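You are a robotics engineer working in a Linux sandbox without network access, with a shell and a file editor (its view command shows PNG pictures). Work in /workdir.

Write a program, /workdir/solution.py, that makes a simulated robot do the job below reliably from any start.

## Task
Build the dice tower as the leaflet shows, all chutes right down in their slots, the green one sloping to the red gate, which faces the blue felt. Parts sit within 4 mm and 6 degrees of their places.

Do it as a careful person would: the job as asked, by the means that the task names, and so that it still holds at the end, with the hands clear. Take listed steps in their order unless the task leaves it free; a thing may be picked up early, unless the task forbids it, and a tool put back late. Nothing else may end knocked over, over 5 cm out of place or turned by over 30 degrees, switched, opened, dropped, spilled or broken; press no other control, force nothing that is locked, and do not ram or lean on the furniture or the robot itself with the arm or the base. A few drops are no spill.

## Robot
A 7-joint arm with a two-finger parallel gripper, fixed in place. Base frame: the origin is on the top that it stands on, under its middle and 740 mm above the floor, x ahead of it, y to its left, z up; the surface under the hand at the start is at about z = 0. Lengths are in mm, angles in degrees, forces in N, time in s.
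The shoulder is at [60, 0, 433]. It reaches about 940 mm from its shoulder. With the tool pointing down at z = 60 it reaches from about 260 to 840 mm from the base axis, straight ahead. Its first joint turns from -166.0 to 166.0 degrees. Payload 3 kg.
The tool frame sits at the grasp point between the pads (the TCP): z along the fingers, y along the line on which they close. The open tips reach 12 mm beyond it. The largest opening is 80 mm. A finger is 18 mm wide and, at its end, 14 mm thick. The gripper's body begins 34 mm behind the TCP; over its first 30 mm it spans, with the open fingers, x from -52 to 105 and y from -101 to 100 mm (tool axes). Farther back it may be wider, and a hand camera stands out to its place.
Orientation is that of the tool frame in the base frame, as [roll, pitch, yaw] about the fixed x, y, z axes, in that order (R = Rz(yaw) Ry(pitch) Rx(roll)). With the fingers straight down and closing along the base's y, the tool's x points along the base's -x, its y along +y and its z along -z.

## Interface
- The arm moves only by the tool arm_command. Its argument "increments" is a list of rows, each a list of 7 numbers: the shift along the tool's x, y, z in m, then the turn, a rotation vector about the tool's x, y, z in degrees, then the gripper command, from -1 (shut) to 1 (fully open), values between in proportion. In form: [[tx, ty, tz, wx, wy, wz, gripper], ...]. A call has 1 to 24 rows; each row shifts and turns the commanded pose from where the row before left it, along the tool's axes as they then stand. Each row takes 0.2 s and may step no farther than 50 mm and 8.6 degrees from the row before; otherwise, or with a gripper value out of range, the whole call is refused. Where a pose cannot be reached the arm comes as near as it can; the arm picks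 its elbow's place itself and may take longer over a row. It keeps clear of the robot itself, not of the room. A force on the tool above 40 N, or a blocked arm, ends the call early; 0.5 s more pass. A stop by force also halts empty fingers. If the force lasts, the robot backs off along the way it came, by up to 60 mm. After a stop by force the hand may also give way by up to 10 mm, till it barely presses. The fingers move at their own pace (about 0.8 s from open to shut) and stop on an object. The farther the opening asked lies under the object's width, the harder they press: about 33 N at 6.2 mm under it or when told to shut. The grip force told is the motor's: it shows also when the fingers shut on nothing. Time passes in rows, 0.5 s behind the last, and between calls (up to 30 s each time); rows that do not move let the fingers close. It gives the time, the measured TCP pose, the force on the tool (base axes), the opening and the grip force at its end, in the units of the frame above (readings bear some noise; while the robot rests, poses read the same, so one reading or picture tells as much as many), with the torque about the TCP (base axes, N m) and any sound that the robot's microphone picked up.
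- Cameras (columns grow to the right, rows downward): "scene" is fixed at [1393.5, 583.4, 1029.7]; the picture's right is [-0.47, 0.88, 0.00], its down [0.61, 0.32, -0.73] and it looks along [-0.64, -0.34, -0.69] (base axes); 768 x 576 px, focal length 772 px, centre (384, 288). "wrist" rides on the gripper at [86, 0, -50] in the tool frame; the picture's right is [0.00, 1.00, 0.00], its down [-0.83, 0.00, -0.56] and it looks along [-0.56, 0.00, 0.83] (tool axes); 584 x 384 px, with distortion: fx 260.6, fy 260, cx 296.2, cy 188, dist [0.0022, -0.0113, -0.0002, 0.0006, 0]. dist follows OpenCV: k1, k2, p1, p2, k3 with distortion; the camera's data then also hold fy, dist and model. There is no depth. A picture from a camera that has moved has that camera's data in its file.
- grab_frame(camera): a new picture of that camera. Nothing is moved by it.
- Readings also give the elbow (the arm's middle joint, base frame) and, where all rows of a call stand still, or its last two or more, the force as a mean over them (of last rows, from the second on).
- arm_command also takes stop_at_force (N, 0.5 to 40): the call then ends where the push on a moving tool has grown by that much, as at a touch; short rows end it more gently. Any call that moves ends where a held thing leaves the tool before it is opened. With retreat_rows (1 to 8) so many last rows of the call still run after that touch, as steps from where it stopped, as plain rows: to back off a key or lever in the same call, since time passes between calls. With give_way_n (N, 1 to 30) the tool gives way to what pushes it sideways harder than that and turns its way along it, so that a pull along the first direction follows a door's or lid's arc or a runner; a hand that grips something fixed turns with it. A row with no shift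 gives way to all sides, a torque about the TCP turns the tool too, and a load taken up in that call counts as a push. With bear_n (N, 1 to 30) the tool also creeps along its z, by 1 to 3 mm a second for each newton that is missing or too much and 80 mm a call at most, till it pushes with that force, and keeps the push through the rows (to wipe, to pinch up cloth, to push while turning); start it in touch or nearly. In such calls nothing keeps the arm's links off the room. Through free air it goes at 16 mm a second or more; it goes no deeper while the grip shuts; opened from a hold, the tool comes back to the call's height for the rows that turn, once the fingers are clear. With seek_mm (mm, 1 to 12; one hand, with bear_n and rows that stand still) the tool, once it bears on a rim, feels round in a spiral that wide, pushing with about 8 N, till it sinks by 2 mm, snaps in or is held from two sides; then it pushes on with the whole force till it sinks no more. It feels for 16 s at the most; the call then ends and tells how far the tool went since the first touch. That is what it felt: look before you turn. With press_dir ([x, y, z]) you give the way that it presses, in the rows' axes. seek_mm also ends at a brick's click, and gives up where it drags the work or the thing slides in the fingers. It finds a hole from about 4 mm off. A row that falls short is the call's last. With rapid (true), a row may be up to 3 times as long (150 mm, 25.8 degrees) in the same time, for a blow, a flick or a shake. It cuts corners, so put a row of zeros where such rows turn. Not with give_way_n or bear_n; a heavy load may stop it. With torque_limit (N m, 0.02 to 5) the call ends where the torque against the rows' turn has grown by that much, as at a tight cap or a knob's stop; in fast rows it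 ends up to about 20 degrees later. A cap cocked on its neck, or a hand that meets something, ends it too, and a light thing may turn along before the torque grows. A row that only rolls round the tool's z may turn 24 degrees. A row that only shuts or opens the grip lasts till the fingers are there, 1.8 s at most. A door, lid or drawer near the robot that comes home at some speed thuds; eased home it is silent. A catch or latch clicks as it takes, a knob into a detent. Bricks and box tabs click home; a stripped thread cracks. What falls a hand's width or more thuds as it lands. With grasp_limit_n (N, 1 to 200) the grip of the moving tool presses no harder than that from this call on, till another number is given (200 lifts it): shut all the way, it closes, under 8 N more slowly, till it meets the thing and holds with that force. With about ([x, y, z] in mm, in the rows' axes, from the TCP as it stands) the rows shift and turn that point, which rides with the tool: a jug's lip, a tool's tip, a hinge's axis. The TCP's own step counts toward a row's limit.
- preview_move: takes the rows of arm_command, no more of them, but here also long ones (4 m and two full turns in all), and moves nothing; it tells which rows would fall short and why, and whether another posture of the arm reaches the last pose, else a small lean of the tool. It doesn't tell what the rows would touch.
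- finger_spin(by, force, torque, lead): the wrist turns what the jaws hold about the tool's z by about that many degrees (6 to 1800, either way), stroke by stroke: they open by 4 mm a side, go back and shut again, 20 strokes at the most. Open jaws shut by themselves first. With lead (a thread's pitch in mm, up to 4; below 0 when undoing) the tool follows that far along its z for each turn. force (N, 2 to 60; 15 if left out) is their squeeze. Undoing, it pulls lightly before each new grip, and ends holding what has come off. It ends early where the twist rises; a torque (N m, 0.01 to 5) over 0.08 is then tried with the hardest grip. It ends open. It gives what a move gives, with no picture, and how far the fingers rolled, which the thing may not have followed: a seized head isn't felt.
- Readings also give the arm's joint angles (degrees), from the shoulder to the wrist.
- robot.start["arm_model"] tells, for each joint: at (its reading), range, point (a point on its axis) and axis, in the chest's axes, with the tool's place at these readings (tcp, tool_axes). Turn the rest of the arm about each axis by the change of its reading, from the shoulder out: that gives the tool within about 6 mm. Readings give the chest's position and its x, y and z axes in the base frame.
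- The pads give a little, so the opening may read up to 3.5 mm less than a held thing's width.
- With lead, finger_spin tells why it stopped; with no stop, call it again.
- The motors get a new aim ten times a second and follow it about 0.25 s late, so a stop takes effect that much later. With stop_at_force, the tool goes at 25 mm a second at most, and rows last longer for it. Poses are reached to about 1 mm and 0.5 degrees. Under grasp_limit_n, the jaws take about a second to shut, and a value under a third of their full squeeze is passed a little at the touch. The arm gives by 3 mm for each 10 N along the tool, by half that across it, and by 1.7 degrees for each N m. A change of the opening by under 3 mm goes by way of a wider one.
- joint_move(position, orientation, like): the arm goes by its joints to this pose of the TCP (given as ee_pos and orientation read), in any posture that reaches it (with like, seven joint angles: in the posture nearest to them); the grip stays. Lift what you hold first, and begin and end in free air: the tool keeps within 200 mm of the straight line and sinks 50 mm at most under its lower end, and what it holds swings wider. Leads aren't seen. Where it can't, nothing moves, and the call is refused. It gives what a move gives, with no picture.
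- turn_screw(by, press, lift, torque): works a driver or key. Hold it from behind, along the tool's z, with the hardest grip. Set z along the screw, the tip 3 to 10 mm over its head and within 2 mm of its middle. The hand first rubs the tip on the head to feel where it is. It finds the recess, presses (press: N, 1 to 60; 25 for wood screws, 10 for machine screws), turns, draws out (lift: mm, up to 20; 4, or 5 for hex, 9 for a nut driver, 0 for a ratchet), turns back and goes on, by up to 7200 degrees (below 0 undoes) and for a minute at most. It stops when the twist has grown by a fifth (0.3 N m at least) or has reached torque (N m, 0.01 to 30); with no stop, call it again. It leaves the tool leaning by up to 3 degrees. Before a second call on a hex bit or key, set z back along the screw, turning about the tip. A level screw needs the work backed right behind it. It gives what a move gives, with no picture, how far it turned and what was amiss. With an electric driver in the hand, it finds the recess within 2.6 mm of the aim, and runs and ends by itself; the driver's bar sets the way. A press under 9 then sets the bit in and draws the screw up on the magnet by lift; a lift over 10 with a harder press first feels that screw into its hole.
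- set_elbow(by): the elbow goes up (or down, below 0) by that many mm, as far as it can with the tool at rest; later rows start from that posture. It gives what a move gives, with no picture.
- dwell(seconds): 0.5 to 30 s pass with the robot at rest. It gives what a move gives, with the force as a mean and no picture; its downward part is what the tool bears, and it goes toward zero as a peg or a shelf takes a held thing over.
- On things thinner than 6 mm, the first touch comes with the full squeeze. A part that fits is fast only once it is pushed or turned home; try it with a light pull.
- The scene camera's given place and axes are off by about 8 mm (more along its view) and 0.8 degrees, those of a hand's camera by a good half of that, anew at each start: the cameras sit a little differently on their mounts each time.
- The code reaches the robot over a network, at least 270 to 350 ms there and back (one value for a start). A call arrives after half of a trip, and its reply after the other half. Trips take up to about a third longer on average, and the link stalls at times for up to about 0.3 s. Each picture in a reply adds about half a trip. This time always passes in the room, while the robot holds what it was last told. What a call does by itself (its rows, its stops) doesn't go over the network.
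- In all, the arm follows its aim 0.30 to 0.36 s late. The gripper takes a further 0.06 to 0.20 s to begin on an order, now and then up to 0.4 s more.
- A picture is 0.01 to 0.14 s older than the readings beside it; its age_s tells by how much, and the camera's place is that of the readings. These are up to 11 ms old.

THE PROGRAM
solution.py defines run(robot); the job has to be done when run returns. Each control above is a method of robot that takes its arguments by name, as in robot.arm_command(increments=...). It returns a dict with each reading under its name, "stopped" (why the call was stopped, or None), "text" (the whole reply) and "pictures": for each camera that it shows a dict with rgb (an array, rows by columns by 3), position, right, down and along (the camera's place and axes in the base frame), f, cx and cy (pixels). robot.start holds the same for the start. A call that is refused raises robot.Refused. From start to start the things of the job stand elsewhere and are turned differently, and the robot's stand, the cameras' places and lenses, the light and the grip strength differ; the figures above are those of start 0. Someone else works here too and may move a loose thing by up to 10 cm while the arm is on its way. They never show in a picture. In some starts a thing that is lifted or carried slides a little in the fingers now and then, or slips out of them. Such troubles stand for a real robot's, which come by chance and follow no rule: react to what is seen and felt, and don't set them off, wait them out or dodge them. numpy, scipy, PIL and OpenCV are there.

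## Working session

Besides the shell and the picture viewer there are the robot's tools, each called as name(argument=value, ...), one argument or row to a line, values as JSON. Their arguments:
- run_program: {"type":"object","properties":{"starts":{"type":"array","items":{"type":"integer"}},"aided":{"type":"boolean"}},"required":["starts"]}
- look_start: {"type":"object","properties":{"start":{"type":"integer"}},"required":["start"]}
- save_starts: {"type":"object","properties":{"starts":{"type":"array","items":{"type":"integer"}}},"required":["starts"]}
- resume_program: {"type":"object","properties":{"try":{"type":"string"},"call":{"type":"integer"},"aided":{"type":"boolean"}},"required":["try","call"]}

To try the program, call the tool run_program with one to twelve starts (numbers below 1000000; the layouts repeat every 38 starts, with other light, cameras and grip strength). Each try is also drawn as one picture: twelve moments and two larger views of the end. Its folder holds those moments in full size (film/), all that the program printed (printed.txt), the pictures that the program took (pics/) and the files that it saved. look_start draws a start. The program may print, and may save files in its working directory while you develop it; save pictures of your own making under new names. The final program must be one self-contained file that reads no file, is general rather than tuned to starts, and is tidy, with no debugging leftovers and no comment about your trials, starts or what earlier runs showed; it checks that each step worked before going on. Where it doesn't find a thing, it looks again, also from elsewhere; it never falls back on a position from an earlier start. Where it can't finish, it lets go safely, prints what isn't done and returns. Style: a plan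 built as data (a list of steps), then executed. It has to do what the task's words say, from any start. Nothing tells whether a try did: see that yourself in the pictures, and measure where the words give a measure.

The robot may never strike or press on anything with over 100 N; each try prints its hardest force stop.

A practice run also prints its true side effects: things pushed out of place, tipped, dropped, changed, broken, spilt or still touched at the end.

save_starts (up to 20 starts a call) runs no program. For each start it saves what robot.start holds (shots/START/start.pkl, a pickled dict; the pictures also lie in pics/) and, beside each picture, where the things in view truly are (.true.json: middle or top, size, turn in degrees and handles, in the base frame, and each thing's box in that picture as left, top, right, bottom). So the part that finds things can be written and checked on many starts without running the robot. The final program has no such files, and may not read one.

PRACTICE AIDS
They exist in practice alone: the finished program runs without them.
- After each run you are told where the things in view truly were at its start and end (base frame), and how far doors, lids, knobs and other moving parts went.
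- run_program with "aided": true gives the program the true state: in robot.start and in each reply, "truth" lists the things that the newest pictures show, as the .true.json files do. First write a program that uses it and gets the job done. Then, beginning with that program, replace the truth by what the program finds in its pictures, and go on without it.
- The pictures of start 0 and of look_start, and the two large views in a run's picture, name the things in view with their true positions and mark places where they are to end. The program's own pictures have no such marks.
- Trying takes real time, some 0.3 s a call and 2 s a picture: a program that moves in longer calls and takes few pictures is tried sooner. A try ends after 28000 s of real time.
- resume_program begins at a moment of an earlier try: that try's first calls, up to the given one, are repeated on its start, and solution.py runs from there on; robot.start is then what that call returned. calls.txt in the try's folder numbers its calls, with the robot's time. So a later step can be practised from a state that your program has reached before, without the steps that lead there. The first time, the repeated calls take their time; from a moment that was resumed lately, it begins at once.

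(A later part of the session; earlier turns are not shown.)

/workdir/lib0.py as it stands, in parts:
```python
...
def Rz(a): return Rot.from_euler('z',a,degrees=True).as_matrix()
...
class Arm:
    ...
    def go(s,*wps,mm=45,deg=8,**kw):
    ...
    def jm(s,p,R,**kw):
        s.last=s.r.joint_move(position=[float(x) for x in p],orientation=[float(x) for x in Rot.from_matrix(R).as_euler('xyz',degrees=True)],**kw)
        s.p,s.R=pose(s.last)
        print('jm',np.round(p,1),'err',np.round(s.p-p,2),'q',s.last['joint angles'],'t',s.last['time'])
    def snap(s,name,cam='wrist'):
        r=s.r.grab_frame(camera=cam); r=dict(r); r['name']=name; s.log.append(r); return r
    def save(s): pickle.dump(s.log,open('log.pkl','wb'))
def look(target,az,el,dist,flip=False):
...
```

run_program(
  starts=[24],
  aided=true,
)

```text
start 24: the program ran to its end; ended at 22 s after 13 calls; force stops 0; side effects: none; picture: runs/004_start24/film.png
truly, at the start (base frame, mm): tower base middle [564.0, 113.0, 14.0], turned 120.0 degrees; long chute middle [336.0, -7.0, 42.0], turned 50.0 degrees; short chute middle [390.0, -52.0, 29.0], turned 50.0 degrees; short chute middle [443.0, -97.0, 29.0], turned 50.0 degrees; slotted side wall middle [372.0, -182.0, 95.0], turned 50.0 degrees; slotted side wall middle [319.0, -136.0, 95.0], turned -130.0 degrees; blue end wall middle [726.0, 327.0, 95.0], turned 43.0 degrees; red gate wall middle [774.0, 276.0, 95.0], turned 43.0 degrees; tower crown middle [824.0, 373.0, 23.0], turned 73.0 degrees; dice tower leaflet middle [307.0, 333.0, 133.0], turned 54.0 degrees
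truly, at the end (base frame, mm): tower base middle [564.0, 113.0, 14.0], turned 120.0 degrees; long chute middle [336.0, -7.0, 42.0], turned 50.0 degrees; short chute middle [390.0, -52.0, 29.0], turned 50.0 degrees; short chute middle [443.0, -97.0, 29.0], turned 50.0 degrees; slotted side wall middle [372.0, -182.0, 95.0], turned 50.0 degrees; slotted side wall middle [319.0, -136.0, 95.0], turned -130.0 degrees; blue end wall middle [726.0, 327.0, 95.0], turned 43.0 degrees; red gate wall middle [774.0, 276.0, 95.0], turned 43.0 degrees; tower crown middle [824.0, 373.0, 23.0], turned 73.0 degrees; dice tower leaflet middle [307.0, 333.0, 133.0], turned 54.0 degrees
0, 'tilt': 0, 'foot_top_z': [8.0, 49.0]}, {'name': 'slotted side wall', 'centre': [372.0, -182.0, 95.0], 'size': [56.0, 5.0, 174.0], 'yaw': 50.0, 'tilt': 0, 'foot_top_z': [8.0, 183.0]}, {'name': 'slotted side wall', 'centre': [319.0, -136.0, 95.0], 'size': [56.0, 5.0, 174.0], 'yaw': -130.0, 'tilt': 0, 'foot_top_z': [8.0, 183.0]}, {'name': 'blue end wall', 'centre': [726.0, 327.0, 95.0], 'size': [66.0, 5.0, 174.0], 'yaw': 43.0, 'tilt': 0, 'foot_top_z': [8.0, 183.0]}, {'name': 'red gate wall', 'centre': [774.0, 276.0, 95.0], 'size': [66.0, 5.0, 174.0], 'yaw': 43.0, 'tilt': 0, 'foot_top_z': [8.0, 183.0]}, {'name': 'tower crown', 'centre': [824.0, 373.0, 23.0], 'size': [78.0, 78.0, 30.0], 'yaw': 73.0, 'tilt': 0, 'foot_top_z': [8.0, 38.0]}, {'name': 'dice tower leaflet', 'centre': [307.0, 333.0, 133.0], 'size': [420.0, 193.0, 265.0], 'yaw': 54.0, 'tilt': 0, 'foot_top_z': [0.0, 265.0]}]
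go [314.8 291.1 408.8] err [-0.5 -1.6  1.4] [ 0.1 -0.1 -0. ] F [0.0, -0.9, -0.2] w 80.2 q [46.1, -27.4, 2.5, 149.5, 1.4, 57.8, 47.5] [] t 1.3
time: 1.3
ee_pos: [314.3, 289.5, 410.2]
orientation: [179.9, 0.0, 180.0]
ft_force: [0.0, -0.9, -0.2]
wrist_torque: [0.0, 0.0, 0.02]
grip_width: 80.2
gripper_force: 0.0
joint angles: [46.1, -27.4, 2.5, 149.5, 1.4, 57.8, 47.5]
elbow: [7.0, -46.4, 751.8]
joints allow a turn about the tool's z of: [100.0, -310.0]
chest position: [0.1, -0.1, 432.8]
chest axes: [[1.0, 0.0, 0.0], [0.0, 1.0, 0.0], [0.0, 0.0, 1.0]]
go [272.3 246.9 400. ] err [-0.12  1.85 -0.9 ] [-0.04  0.11  0.13] F [0.6, 0.1, 0.2] w 80.2 q [79.0, -44.7, -36.3, 158.1, -9.9, 61.6, -87.7] [] t 6.0
go [272.3 246.9 254.8] err [ 0.08 -0.55 -0.88] [-0.04  0.11  0.03] F [1.4, 0.6, 0.0] w 80.2 q [88.2, -23.8, -51.4, 167.6, -5.6, 32.0, -99.2] [] t 7.8
go [348.7 352.1 254.8] err [-0.94 -1.62  0.22] [-0.2  -0.27  0.  ] F [-0.7, 0.3, 0.7] w 80.2 q [114.3, 8.6, -66.2, 143.0, 36.8, 41.3, -125.5] [] t 10.8
go [401.6 424.9 254.8] err [ 1.76  0.47 -0.38] [-0.04  0.11  0.03] F [0.0, 0.8, -0.9] w 80.2 q [99.9, 27.0, -54.4, 123.4, 48.9, 53.9, -130.3] [] t 12.9
go [430.3 379.4 154.8] err [ 0.67  2.04 -0.28] [0.04 0.05 0.1 ] F [-0.3, -0.4, -0.3] w 80.2 q [88.0, 38.7, -45.1, 122.7, 61.6, 49.7, -145.0] [] t 15.9
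go [312.8 217.6 154.8] err [-1.58 -1.96  1.32] [ 0.19 -0.06  0.05] F [-0.6, 0.8, -0.3] w 80.2 q [99.1, 14.8, -54.3, 158.5, 63.7, 31.3, -159.1] [] t 18.4
go [311.2 215.6 400. ] err [2.  0.  0.1] [-0.06 -0.08 -0.3 ] F [0.2, -0.1, 0.6] w 80.2 q [70.2, -41.7, -35.8, 155.9, -8.2, 63.2, -97.3] [] t 21.6
```

```bash
cd /workdir; ls -R runs/004_start24 | head -50; cat runs/004_start24/calls.txt | cut -c1-200; python3 -c "
import pickle,cv2,numpy as np
L=pickle.load(open('runs/004_start24/log.pkl','rb'))
print(L[0].keys()); print(L[0]['text'])
ims=[cv2.resize(l['pictures']['wrist']['rgb'][::-1,::-1,::-1],None,fx=1.6,fy=1.6,interpolation=cv2.INTER_CUBIC) for l in L]
cv2.imwrite('v/a.jpg',np.vstack([np.hstack([ims[0],ims[2]]),np.hstack([ims[4],ims[3]])]))
"
```

```text
runs/004_start24:
calls.txt
film
film.png
log.pkl
pics
printed.txt
solution.py

runs/004_start24/film:
00_0s.png
01_0s.png
02_6s.png
03_6s.png
04_6s.png
05_13s.png
06_13s.png
07_19s.png
08_19s.png
09_19s.png
10_22s.png
11_22s.png

runs/004_start24/pics:
000_scene.json
000_scene.png
000_wrist.json
000_wrist.png
005_wrist.json
005_wrist.png
007_wrist.json
007_wrist.png
010_wrist.json
010_wrist.png
012_wrist.json
012_wrist.png
015_wrist.json
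015_wrist.png
1 1.3 s arm_command
2 6.0 s arm_command
3 7.8 s arm_command
4 8.1 s grab_frame
5 10.8 s arm_command
6 11.1 s grab_frame
7 12.9 s arm_command
8 13.3 s grab_frame
9 15.9 s arm_command
10 16.2 s grab_frame
11 18.4 s arm_command
12 18.8 s grab_frame
13 21.6 s arm_command
dict_keys(['stopped', 'text', 'taken', 'truth', 'pictures', 'name'])
taken
```

View /workdir/v/a.jpg

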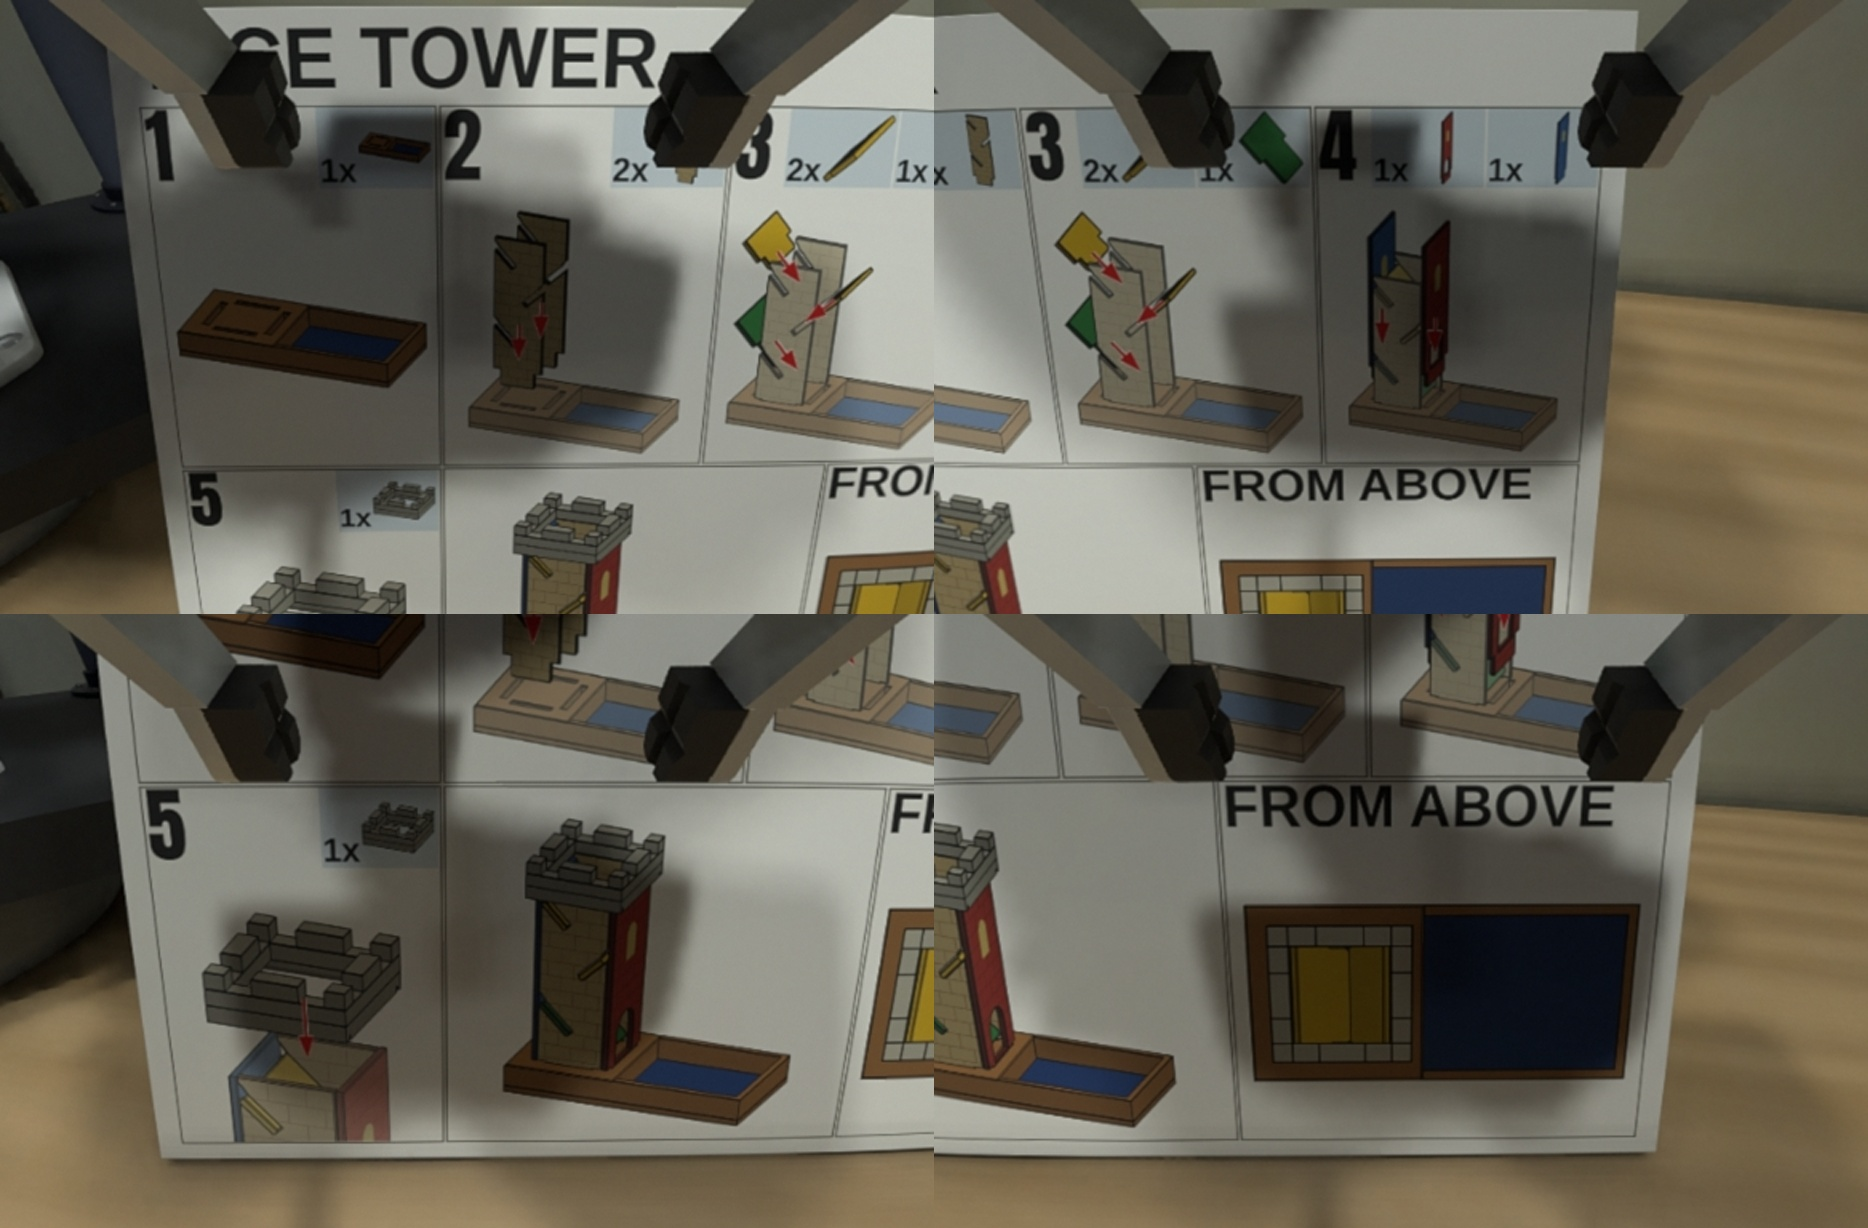

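```bash
cd /workdir; cat lib0.py > solution.py; cat >> solution.py <<'E'
def run(robot):
    A=Arm(robot)
    A.go((A.p+[0,0,80],A.R))
    def view(name,tgt,az,el,d,hi=None):
        p,R=look(tgt,az,el,d,flip=True)
        if hi:
            A.go((A.p*[1,1,0]+[0,0,hi],A.R))
            A.jm(p*[1,1,0]+[0,0,hi],R)
        A.go((p,R)); robot.dwell(seconds=0.6); r=A.snap(name); r['state']=robot.dwell(seconds=0.5)
    b=np.array([564,113,28.]); ex=Rz(120)[:,0]
    view('base',b,30,56,200,380)
    view('base',b-ex*55,30,75,130)
    view('base',b+ex*55,30,75,130)
    view('base',b-ex*55,-60,60,130)
    view('base',b-ex*55,120,60,130)
    view('base',b,120,30,190)
    view('side',[372,-182,100],140,25,200,380)
    view('side',[372,-182,140],140,15,130)
    view('side',[372,-182,60],140,30,130)
    view('side',[345,-159,140],50,56,170,380)
    view('chute',[443,-97,30],140,40,130,380)
    view('chute',[336,-7,45],-40,45,130,380)
    view('chute',[390,-52,30],50,70,200,380)
    view('red',[774,276,100],133,30,200,380)
    view('blue',[726,327,100],-47,30,200,380)
    view('crown',[824,373,30],-17,56,140,380)
    view('crown',[824,373,20],-17,30,140)
    A.go((A.p*[1,1,0]+[0,0,400],A.R))
    A.save()
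E
```

```text
(no output)
```

run_program(
  starts=[24],
  aided=true,
)

```text
start 24: the program crashed; ended at 111 s after 67 calls; force stops 1, the hardest at 40 N; side effects: none; picture: runs/005_start24/film.png
truly, at the start (base frame, mm): tower base middle [564.0, 113.0, 14.0], turned 120.0 degrees; long chute middle [336.0, -7.0, 42.0], turned 50.0 degrees; short chute middle [390.0, -52.0, 29.0], turned 50.0 degrees; short chute middle [443.0, -97.0, 29.0], turned 50.0 degrees; slotted side wall middle [372.0, -182.0, 95.0], turned 50.0 degrees; slotted side wall middle [319.0, -136.0, 95.0], turned -130.0 degrees; blue end wall middle [726.0, 327.0, 95.0], turned 43.0 degrees; red gate wall middle [774.0, 276.0, 95.0], turned 43.0 degrees; tower crown middle [824.0, 373.0, 23.0], turned 73.0 degrees; dice tower leaflet middle [307.0, 333.0, 133.0], turned 54.0 degrees
truly, at the end (base frame, mm): tower base middle [564.0, 113.0, 14.0], turned 120.0 degrees; long chute middle [336.0, -7.0, 42.0], turned 50.0 degrees; short chute middle [390.0, -52.0, 29.0], turned 50.0 degrees; short chute middle [443.0, -97.0, 29.0], turned 50.0 degrees; slotted side wall middle [374.0, -183.0, 95.0], turned 50.0 degrees; slotted side wall middle [319.0, -136.0, 95.0], turned -130.0 degrees; blue end wall middle [726.0, 327.0, 95.0], turned 43.0 degrees; red gate wall middle [774.0, 276.0, 95.0], turned 43.0 degrees; tower crown middle [824.0, 373.0, 23.0], turned 73.0 degrees; tower chute tray middle [358.0, -98.0, 13.0], turned 50.0 degrees
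 [0.2, -1.3, -0.2] w 80.2 q [-91.6, -66.0, 56.0, 157.4, 50.3, 79.6, -122.6] [] t 75.8
jm [445.5 -99.1 380. ] err [ 0.14 -0.24  0.  ] q [-29.5, -14.1, 12.1, 139.5, 9.1, 69.3, -162.7] t 78.8
STOP stopped in row 7: the force on the tool passed its limit at 40 N (the readings are from after the stop); the commanded pose is now the measured one
go [445.5 -99.1  88.9] err [ 0.44  0.56 57.38] [-0.14  0.73  0.07] F [0.2, -0.6, 1.2] w 80.2 q [-27.2, 17.7, 10.6, 145.1, 4.9, 32.8, -161.2] [] t 81.0
go [445.9 -98.5 380. ] err [-1.4 -0.6  0.6] [-0.05 -0.35  0.04] F [0.0, -0.7, 0.1] w 80.2 q [-27.3, -14.0, 9.9, 139.4, 8.5, 69.6, -162.0] [] t 86.4
jm [337.5  -8.2 380. ] err [ 0.11 -0.35 -0.1 ] q [51.9, -77.6, -46.9, 168.8, -56.6, 84.3, 84.4] t 93.4
go [337.5  -8.2 104. ] err [  2.01   2.15 221.72] [-0.19  0.08 -0.24] F [0.5, 0.9, 1.0] w 80.2 q [50.6, -73.5, -56.6, 173.1, -66.2, 76.8, 87.4] [] t 94.7
go [339.5  -6.1 380. ] err [-2.3 -0.1  1. ] [ 0.08 -0.06  0.12] F [-0.7, 1.1, -0.1] w 80.2 q [52.3, -77.4, -46.7, 168.7, -56.3, 84.3, 85.3] [] t 99.2
jm [391.8 -49.9 380. ] err [ 0.04 -0.3   0.1 ] q [39.1, -37.9, -39.8, 152.7, -34.2, 73.4, -27.6] t 103.0
go [391.8 -49.9 148.4] err [-0.66  0.3   0.49] [-0.03  0.02 -0.1 ] F [-0.4, -0.2, 0.4] w 80.2 q [43.3, 13.9, -44.5, 161.1, -4.1, 17.9, -47.1] [] t 105.2
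go [391.1 -49.6 380. ] err [-1.1  1.1 -1.3] [ 0.09 -0.2   0.02] F [0.4, 0.1, -0.9] w 80.2 q [42.7, -40.1, -42.8, 152.9, -36.4, 74.8, -25.3] [] t 110.6
Traceback (most recent call last):
  File "solution.py", line 70, in run
    view('red',[774,276,100],133,30,200,380)
    ~~~~^^^^^^^^^^^^^^^^^^^^^^^^^^^^^^^^^^^^
  File "solution.py", line 54, in view
    A.jm(p*[1,1,0]+[0,0,hi],R)
    ~~~~^^^^^^^^^^^^^^^^^^^^^^
  File "solution.py", line 32, in jm
    s.last=s.r.joint_move(position=[float(x) for x in p],orientation=[float(x) for x in Rot.from_matrix(R).as_euler('xyz',degrees=True)],**kw)
           ~~~~~~~~~~~~~~^^^^^^^^^^^^^^^^^^^^^^^^^^^^^^^^^^^^^^^^^^^^^^^^^^^^^^^^^^^^^^^^^^^^^^^^^^^^^^^^^^^^^^^^^^^^^^^^^^^^^^^^^^^^^^^^^^^^^
Refused: it found no way there; nothing moved
```

```bash
cd /workdir; ls runs/005_start24/pics/*.png; cut -c1-220 runs/005_start24/printed.txt | head -30; python3 -c "
import pickle,cv2,numpy as np,glob
F=sorted(glob.glob('runs/005_start24/pics/*wrist.png'))[1:]
ims=[cv2.resize(cv2.imread(f)[::-1,::-1],None,fx=1.6,fy=1.6,interpolation=cv2.INTER_CUBIC) for f in F]
cv2.imwrite('v/a.jpg',np.vstack([np.hstack([ims[1],ims[3]]),np.hstack([ims[2],ims[5]])]))
cv2.imwrite('v/b.jpg',np.vstack([np.hstack([ims[6],ims[7]]),np.hstack([ims[8],ims[10]])]))
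"
```

```text
runs/005_start24/pics/000_scene.png
runs/005_start24/pics/000_wrist.png
runs/005_start24/pics/007_wrist.png
runs/005_start24/pics/012_wrist.png
runs/005_start24/pics/017_wrist.png
runs/005_start24/pics/022_wrist.png
runs/005_start24/pics/027_wrist.png
runs/005_start24/pics/032_wrist.png
runs/005_start24/pics/039_wrist.png
runs/005_start24/pics/044_wrist.png
runs/005_start24/pics/049_wrist.png
runs/005_start24/pics/057_wrist.png
runs/005_start24/pics/064_wrist.png
runs/005_start24/pics/072_wrist.png
runs/005_start24/pics/080_wrist.png
go [314.8 291.1 408.8] err [-0.5 -1.6  1.5] [ 0.1 -0.1 -0. ] F [0.0, -0.9, -0.2] w 80.2 q [46.1, -27.4, 2.5, 149.5, 1.4, 57.8, 47.5] [] t 1.3
go [314.3 289.5 380. ] err [-1.   1.  -0.9] [-0.1  0.1  0. ] F [-1.1, 0.4, 0.3] w 80.2 q [46.0, -24.7, 2.9, 152.2, 1.6, 52.5, 47.6] [] t 2.4
jm [541.5 100.  380. ] err [ 0.2  -0.31  0.3 ] q [25.4, -6.0, -13.5, 133.3, -1.4, 52.8, -17.2] t 5.2
go [541.5 100.  143.6] err [-0.9   0.09 -1.36] [-0.05 -0.11 -0.1 ] F [0.3, -0.1, -1.2] w 80.2 q [21.3, 24.3, -8.0, 137.5, 9.8, 18.7, -25.1] [] t 7.4
go [618.5  81.   78.1] err [-0.29 -2.25  0.79] [-0.26 -0.11  0.1 ] F [0.5, 0.0, 0.0] w 80.2 q [21.4, 46.3, -12.1, 105.1, 3.4, 47.6, -21.2] [] t 12.4
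go [563.5 176.2  78.1] err [0.91 0.88 0.09] [-0.07  0.12  0.  ] F [0.2, 0.5, 0.1] w 80.2 q [28.9, 43.1, -8.7, 111.1, 4.5, 45.5, -12.1] [] t 17.2
go [600.1  50.5  84.5] err [0.83 0.17 1.13] [ 0.47  0.04 -0.12] F [-1.2, 0.9, -0.5] w 80.2 q [25.4, 40.3, -17.5, 121.0, 37.5, 26.3, 37.1] [] t 23.8
go [582.9  80.2  84.5] err [  8.37 -12.71  -0.97] [-2.500e-01 -5.000e-02  7.669e+01] F [-0.5, 1.2, -0.6] w 80.2 q [69.0, 64.7, -56.3, 120.8, 86.5, 47.1, 119.1] [] t 31.8
go [596.7  56.4 115.5] err [ -5.38  12.2  -32.07] [-12.21 -30.19  74.84] F [-0.2, -0.3, 0.6] w 80.2 q [69.1, 64.7, -56.3, 120.8, 86.5, 47.0, 119.2] [] t 37.1
go [591.3  68.6 380. ] err [-3.000e-01  1.000e-01 -2.858e+02] [ 0.18 -0.26  0.41] F [0.5, -0.4, -0.1] w 80.2 q [73.8, 69.8, -62.0, 121.8, 90.7, 53.7, 118.6] [] t 41.5
jm [ 434.7 -234.6  380. ] err [ 0.05 -0.23 -0.3 ] q [-33.7, 4.0, 0.2, 119.0, 3.3, 87.6, -174.6] t 49.5
go [ 434.7 -234.6  185.7] err [-0.15 -0.83 -0.27] [-0.02  0.11  0.05] F [0.7, -0.5, -0.9] w 80.2 q [-33.5, 23.2, 0.1, 125.1, 3.7, 62.6, -176.0] [] t 51.5
go [ 393.3 -199.9  192. ] err [-0.6   0.47  1.25] [-0.15 -0.18  0.  ] F [-0.8, 0.5, -0.5] w 80.2 q [-33.7, 21.0, 0.7, 128.8, 4.6, 70.6, -176.1] [] t 56.2
go [ 382.3 -190.6  117.5] err [ 2.14 -1.79  6.73] [ 0.36  0.43 -0.1 ] F [-0.5, -0.9, 16.3] w 80.2 q [-33.1, 22.9, 1.2, 140.3, 4.6, 43.1, -175.9] [] t 60.8
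go [ 384.4 -192.4  380. ] err [-2.1  4.7 -6.8] [-0.33 -0.25  0.04] F [-0.2, -0.6, -0.4] w 80.2 q [-32.5, -10.2, 0.4, 136.6, 3.6, 79.5, -173.5] [] t 66.3
jm [ 339.1 -166.1  380. ] err [-0.08 -0.25 -0.1 ] q [-91.9, -66.4, 56.3, 157.2, 50.7, 80.1, -122.5] t 69.0
go [ 339.1 -166.1  230.7] err [0.52 2.05 0.11] [ 0.12  0.03 -0.1 ] F [0.9, 0.0, 0.4] w 80.2 q [-98.8, -55.7, 84.9, 163.1, 73.9, 58.9, -128.8] [] t 70.9
go [ 339.6 -164.   380. ] err [-2.1 -3.3 -0.3] [-0.06 -0.08  0.  ] F [0.2, -1.3, -0.2] w 80.2 q [-91.6, -66.0, 56.0, 157.4, 50.3, 79.6, -122.6] [] t 75.8
jm [445.5 -99.1 380. ] err [ 0.14 -0.24  0.  ] q [-29.5, -14.1, 12.1, 139.5, 9.1, 69.3, -162.7] t 78.8
STOP stopped in row 7: the force on the tool passed its limit at 40 N (the readings are from after the stop); the commanded pose is now the measured one
go [445.5 -99.1  88.9] err [ 0.44  0.56 57.38] [-0.14  0.73  0.07] F [0.2, -0.6, 1.2] w 80.2 q [-27.2, 17.7, 10.6, 145.1, 4.9, 32.8, -161.2] [] t 81.0
go [445.9 -98.5 380. ] err [-1.4 -0.6  0.6] [-0.05 -0.35  0.04] F [0.0, -0.7, 0.1] w 80.2 q [-27.3, -14.0, 9.9, 139.4, 8.5, 69.6, -162.0] [] t 86.4
jm [337.5  -8.2 380. ] err [ 0.11 -0.35 -0.1 ] q [51.9, -77.6, -46.9, 168.8, -56.6, 84.3, 84.4] t 93.4
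go [337.5  -8.2 104. ] err [  2.01   2.15 221.72] [-0.19  0.08 -0.24] F [0.5, 0.9, 1.0] w 80.2 q [50.6, -73.5, -56.6, 173.1, -66.2, 76.8, 87.4] [] t 94.7
go [339.5  -6.1 380. ] err [-2.3 -0.1  1. ] [ 0.08 -0.06  0.12] F [-0.7, 1.1, -0.1] w 80.2 q [52.3, -77.4, -46.7, 168.7, -56.3, 84.3, 85.3] [] t 99.2
jm [391.8 -49.9 380. ] err [ 0.04 -0.3   0.1 ] q [39.1, -37.9, -39.8, 152.7, -34.2, 73.4, -27.6] t 103.0
go [391.8 -49.9 148.4] err [-0.66  0.3   0.49] [-0.03  0.02 -0.1 ] F [-0.4, -0.2, 0.4] w 80.2 q [43.3, 13.9, -44.5, 161.1, -4.1, 17.9, -47.1] [] t 105.2
go [391.1 -49.6 380. ] err [-1.1  1.1 -1.3] [ 0.09 -0.2   0.02] F [0.4, 0.1, -0.9] w 80.2 q [42.7, -40.1, -42.8, 152.9, -36.4, 74.8, -25.3] [] t 110.6
Traceback (most recent call last):
```

View /workdir/v/a.jpg

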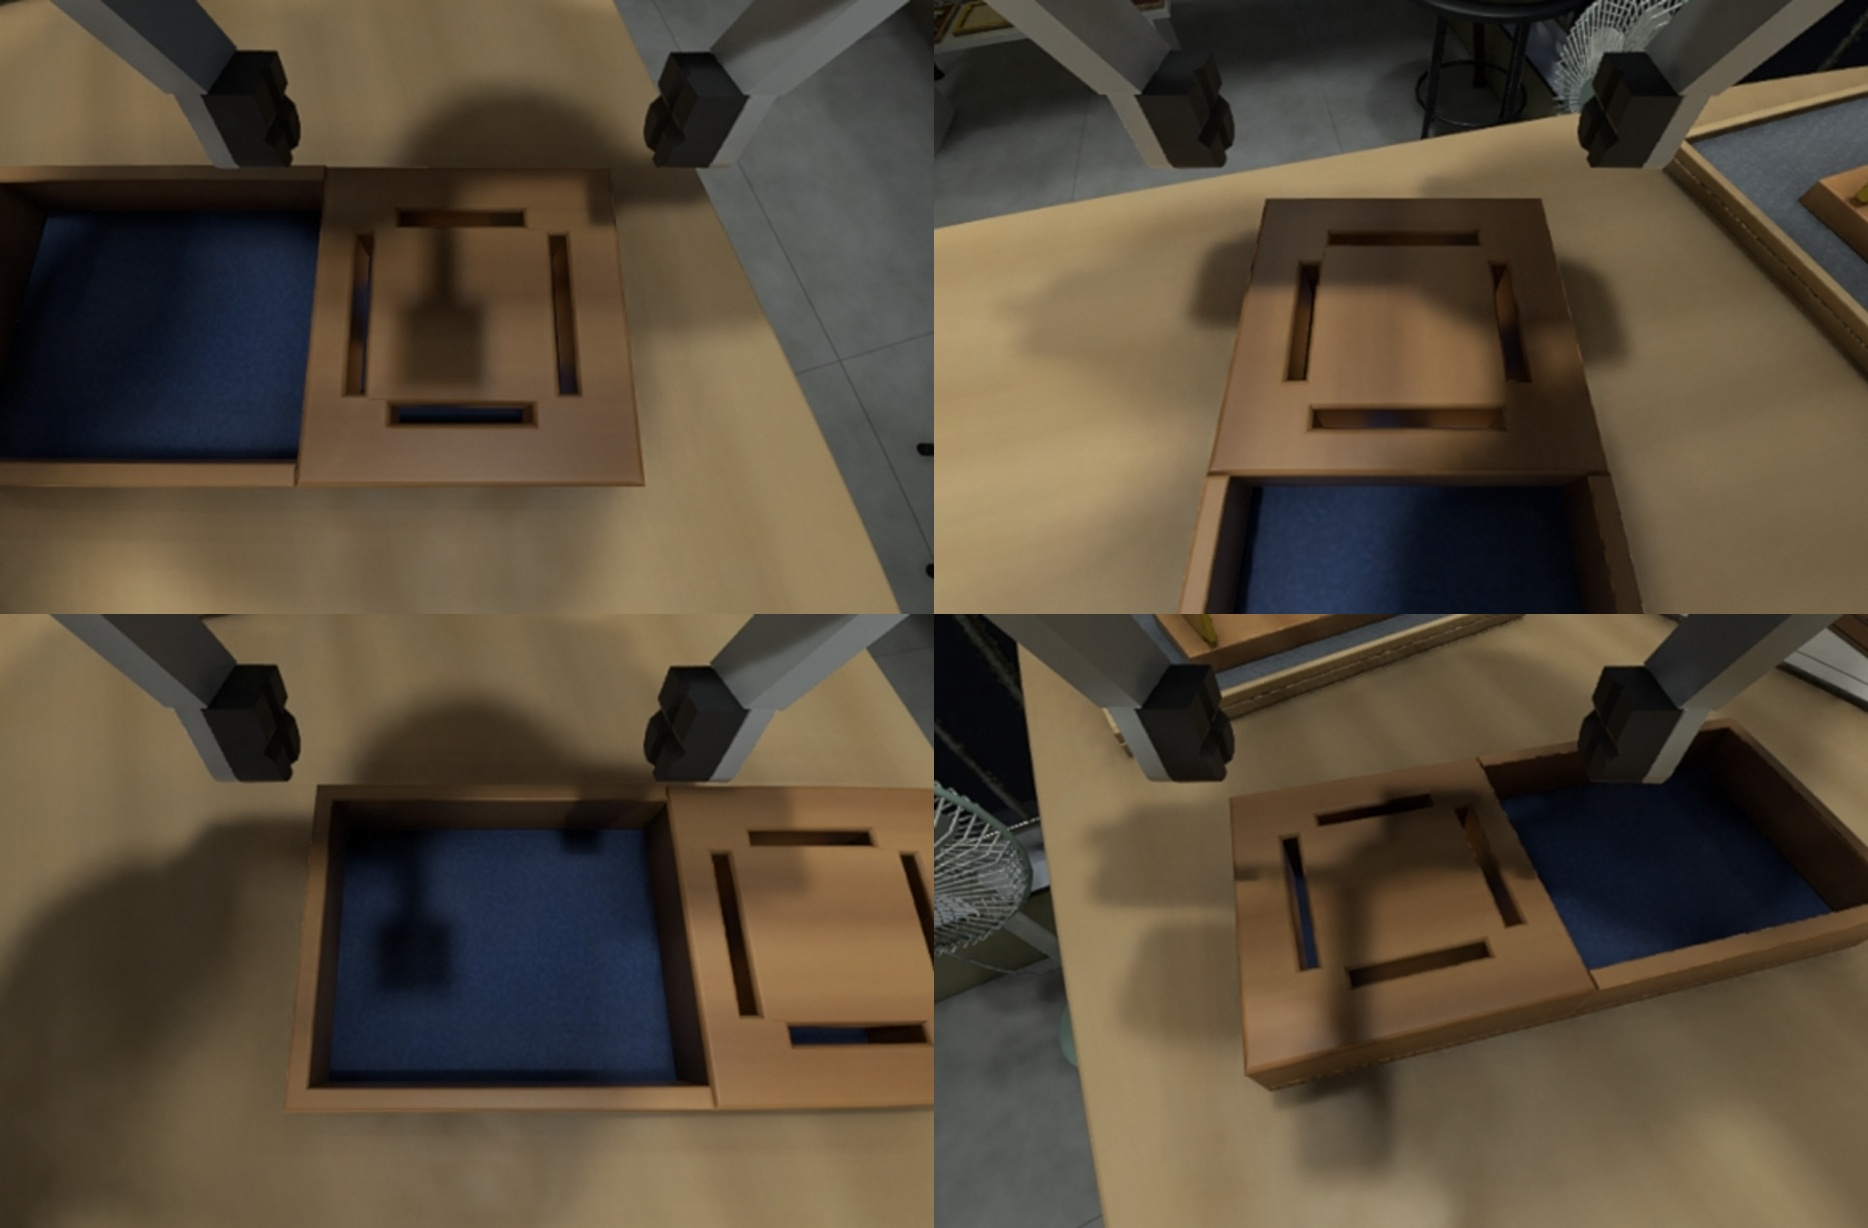

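View /workdir/v/b.jpg

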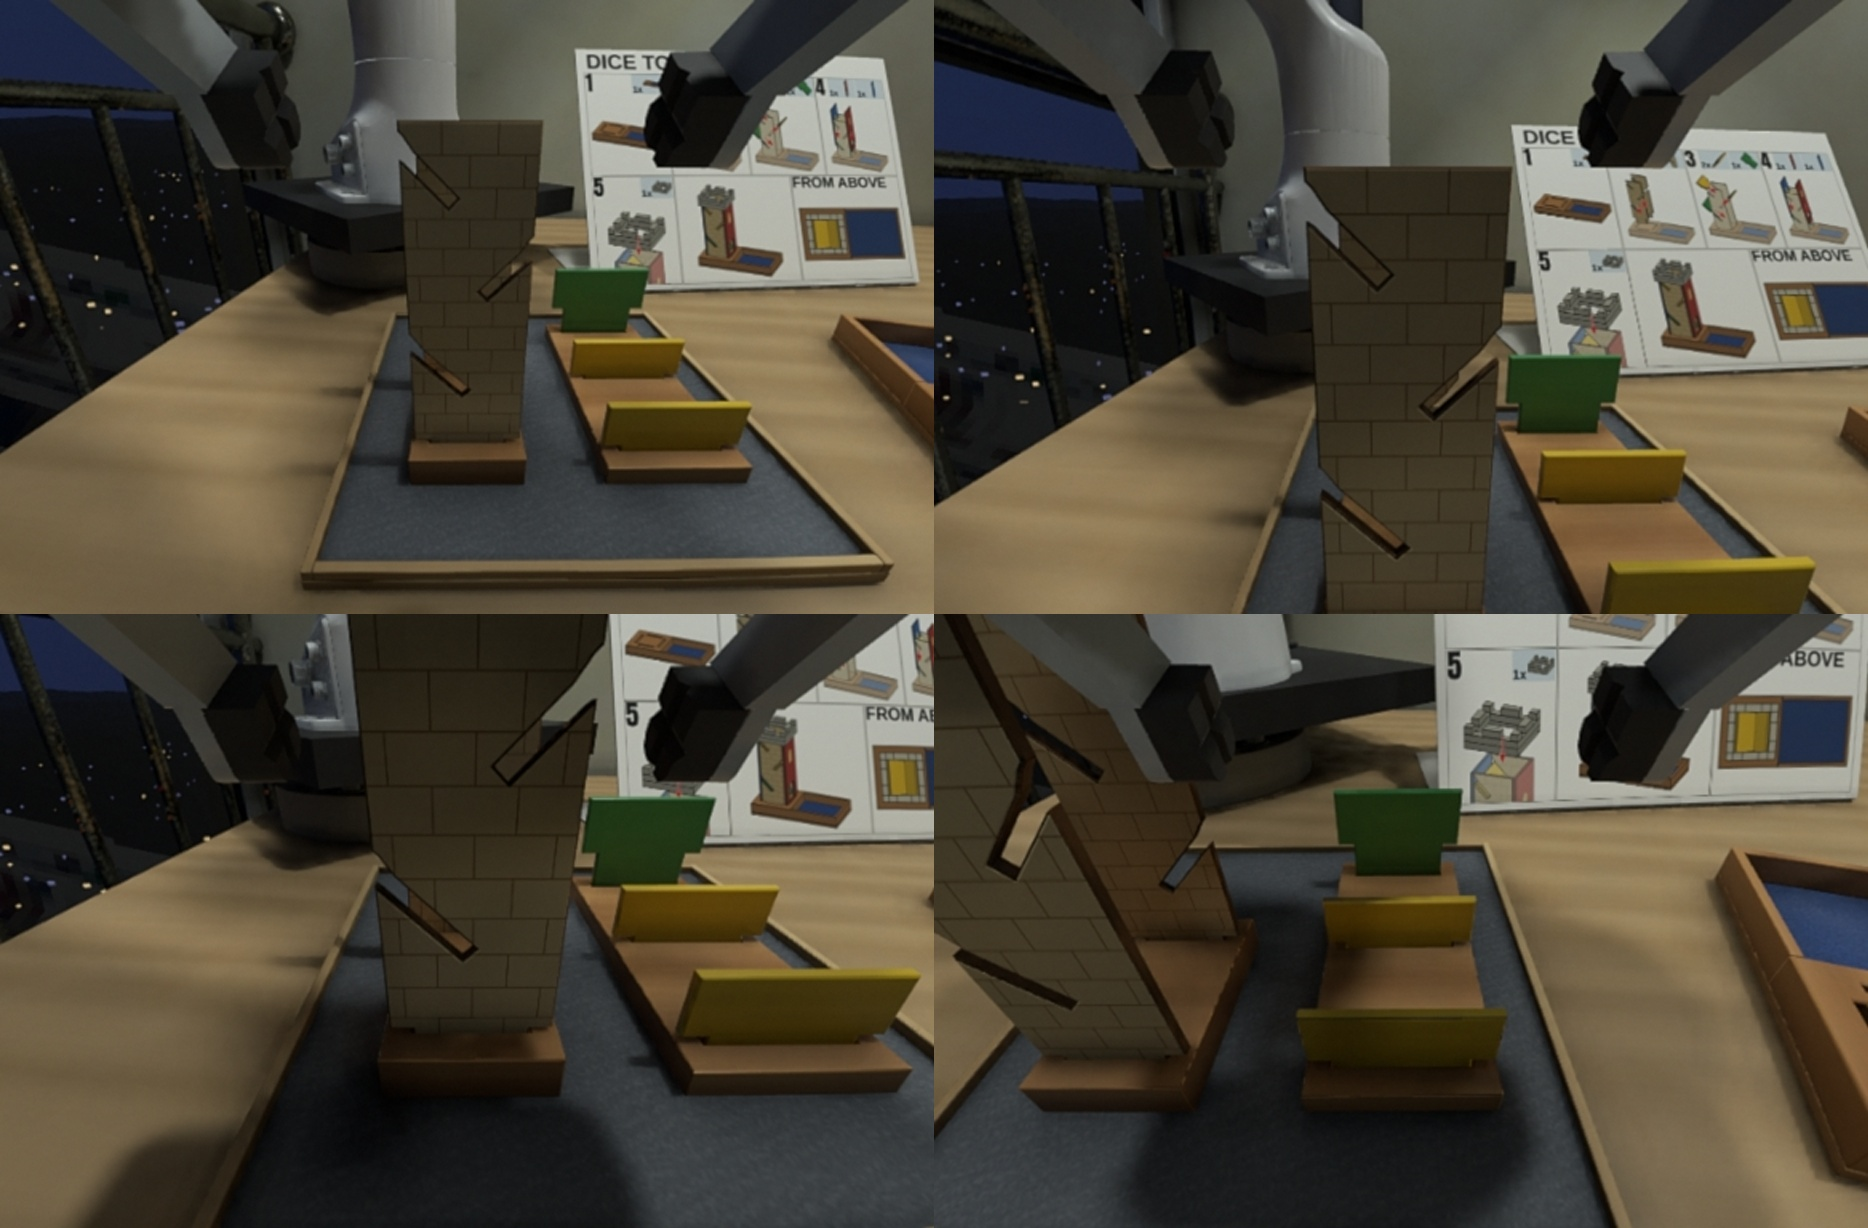

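```bash
cd /workdir; cat > util.py <<'E'
import numpy as np, cv2, json, glob, pickle
from lib0 import *
def load(f):
    j=json.load(open(f.replace('.png','.json'))); j['rgb']=cv2.imread(f)[:,:,::-1].copy(); return j
def camRT(j,he=np.zeros(6)):
    R=np.array([j['right'],j['down'],j['along']]).T; R=Rot.from_matrix(R).as_matrix(); p=np.array(j['position'],float)
    return R@Rot.from_rotvec(he[3:],degrees=True).as_matrix(), p+R@he[:3]
def proj(j,P,he=np.zeros(6)):
    R,p=camRT(j,he); q=(P-p)@R; x=q[...,0]/q[...,2]; y=q[...,1]/q[...,2]
    k=j.get('dist',[0]*5); r2=x*x+y*y; f=1+k[0]*r2+k[1]*r2*r2+k[4]*r2**3
    xd=x*f+2*k[2]*x*y+k[3]*(r2+2*x*x); yd=y*f+k[2]*(r2+2*y*y)+2*k[3]*x*y
    return np.stack([j['f']*xd+j['cx'],j.get('fy',j['f'])*yd+j['cy']],-1)
def rect(j,o,eu,ev,ur,vr,s=6,he=np.zeros(6),grid=10,gain=1.6):
    u=np.arange(ur[0],ur[1],1/s); v=np.arange(vr[1],vr[0],-1/s)
    P=np.array(o)+u[None,:,None]*np.array(eu)+v[:,None,None]*np.array(ev)
    uv=proj(j,P,he).astype(np.float32)
    im=cv2.remap(j['rgb'],uv[...,0],uv[...,1],cv2.INTER_CUBIC)[:,:,::-1]
    im=np.clip(im*gain,0,255).astype(np.uint8).copy()
    if grid:
        for a in range(int(np.ceil(ur[0]/grid))*grid,ur[1],grid):
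            x=int(round((a-ur[0])*s)); cv2.putText(im,str(a),(x-8,12),0,.4,(0,255,255),1)
            for b in range(int(np.ceil(vr[0]/grid))*grid,vr[1],grid):
                y=int(round((vr[1]-b)*s)); cv2.circle(im,(x,y),1,(0,255,255),-1); cv2.putText(im,str(b),(0,y+4),0,.4,(0,255,255),1)
    return im
E
python3 - <<'E'
from util import *
F=sorted(glob.glob('runs/005_start24/pics/*wrist.png'))[1:]
J=[load(f) for f in F]
R=Rz(120)
a=[rect(J[i],[564,113,28],R[:,0],R[:,1],(-120,120),(-60,60),s=4,gain=1.2) for i in (0,1,3,5)]
cv2.imwrite('v/a.jpg',np.vstack([np.hstack(a[:2]),np.hstack(a[2:])]))
E
```

```text
(no output)
```

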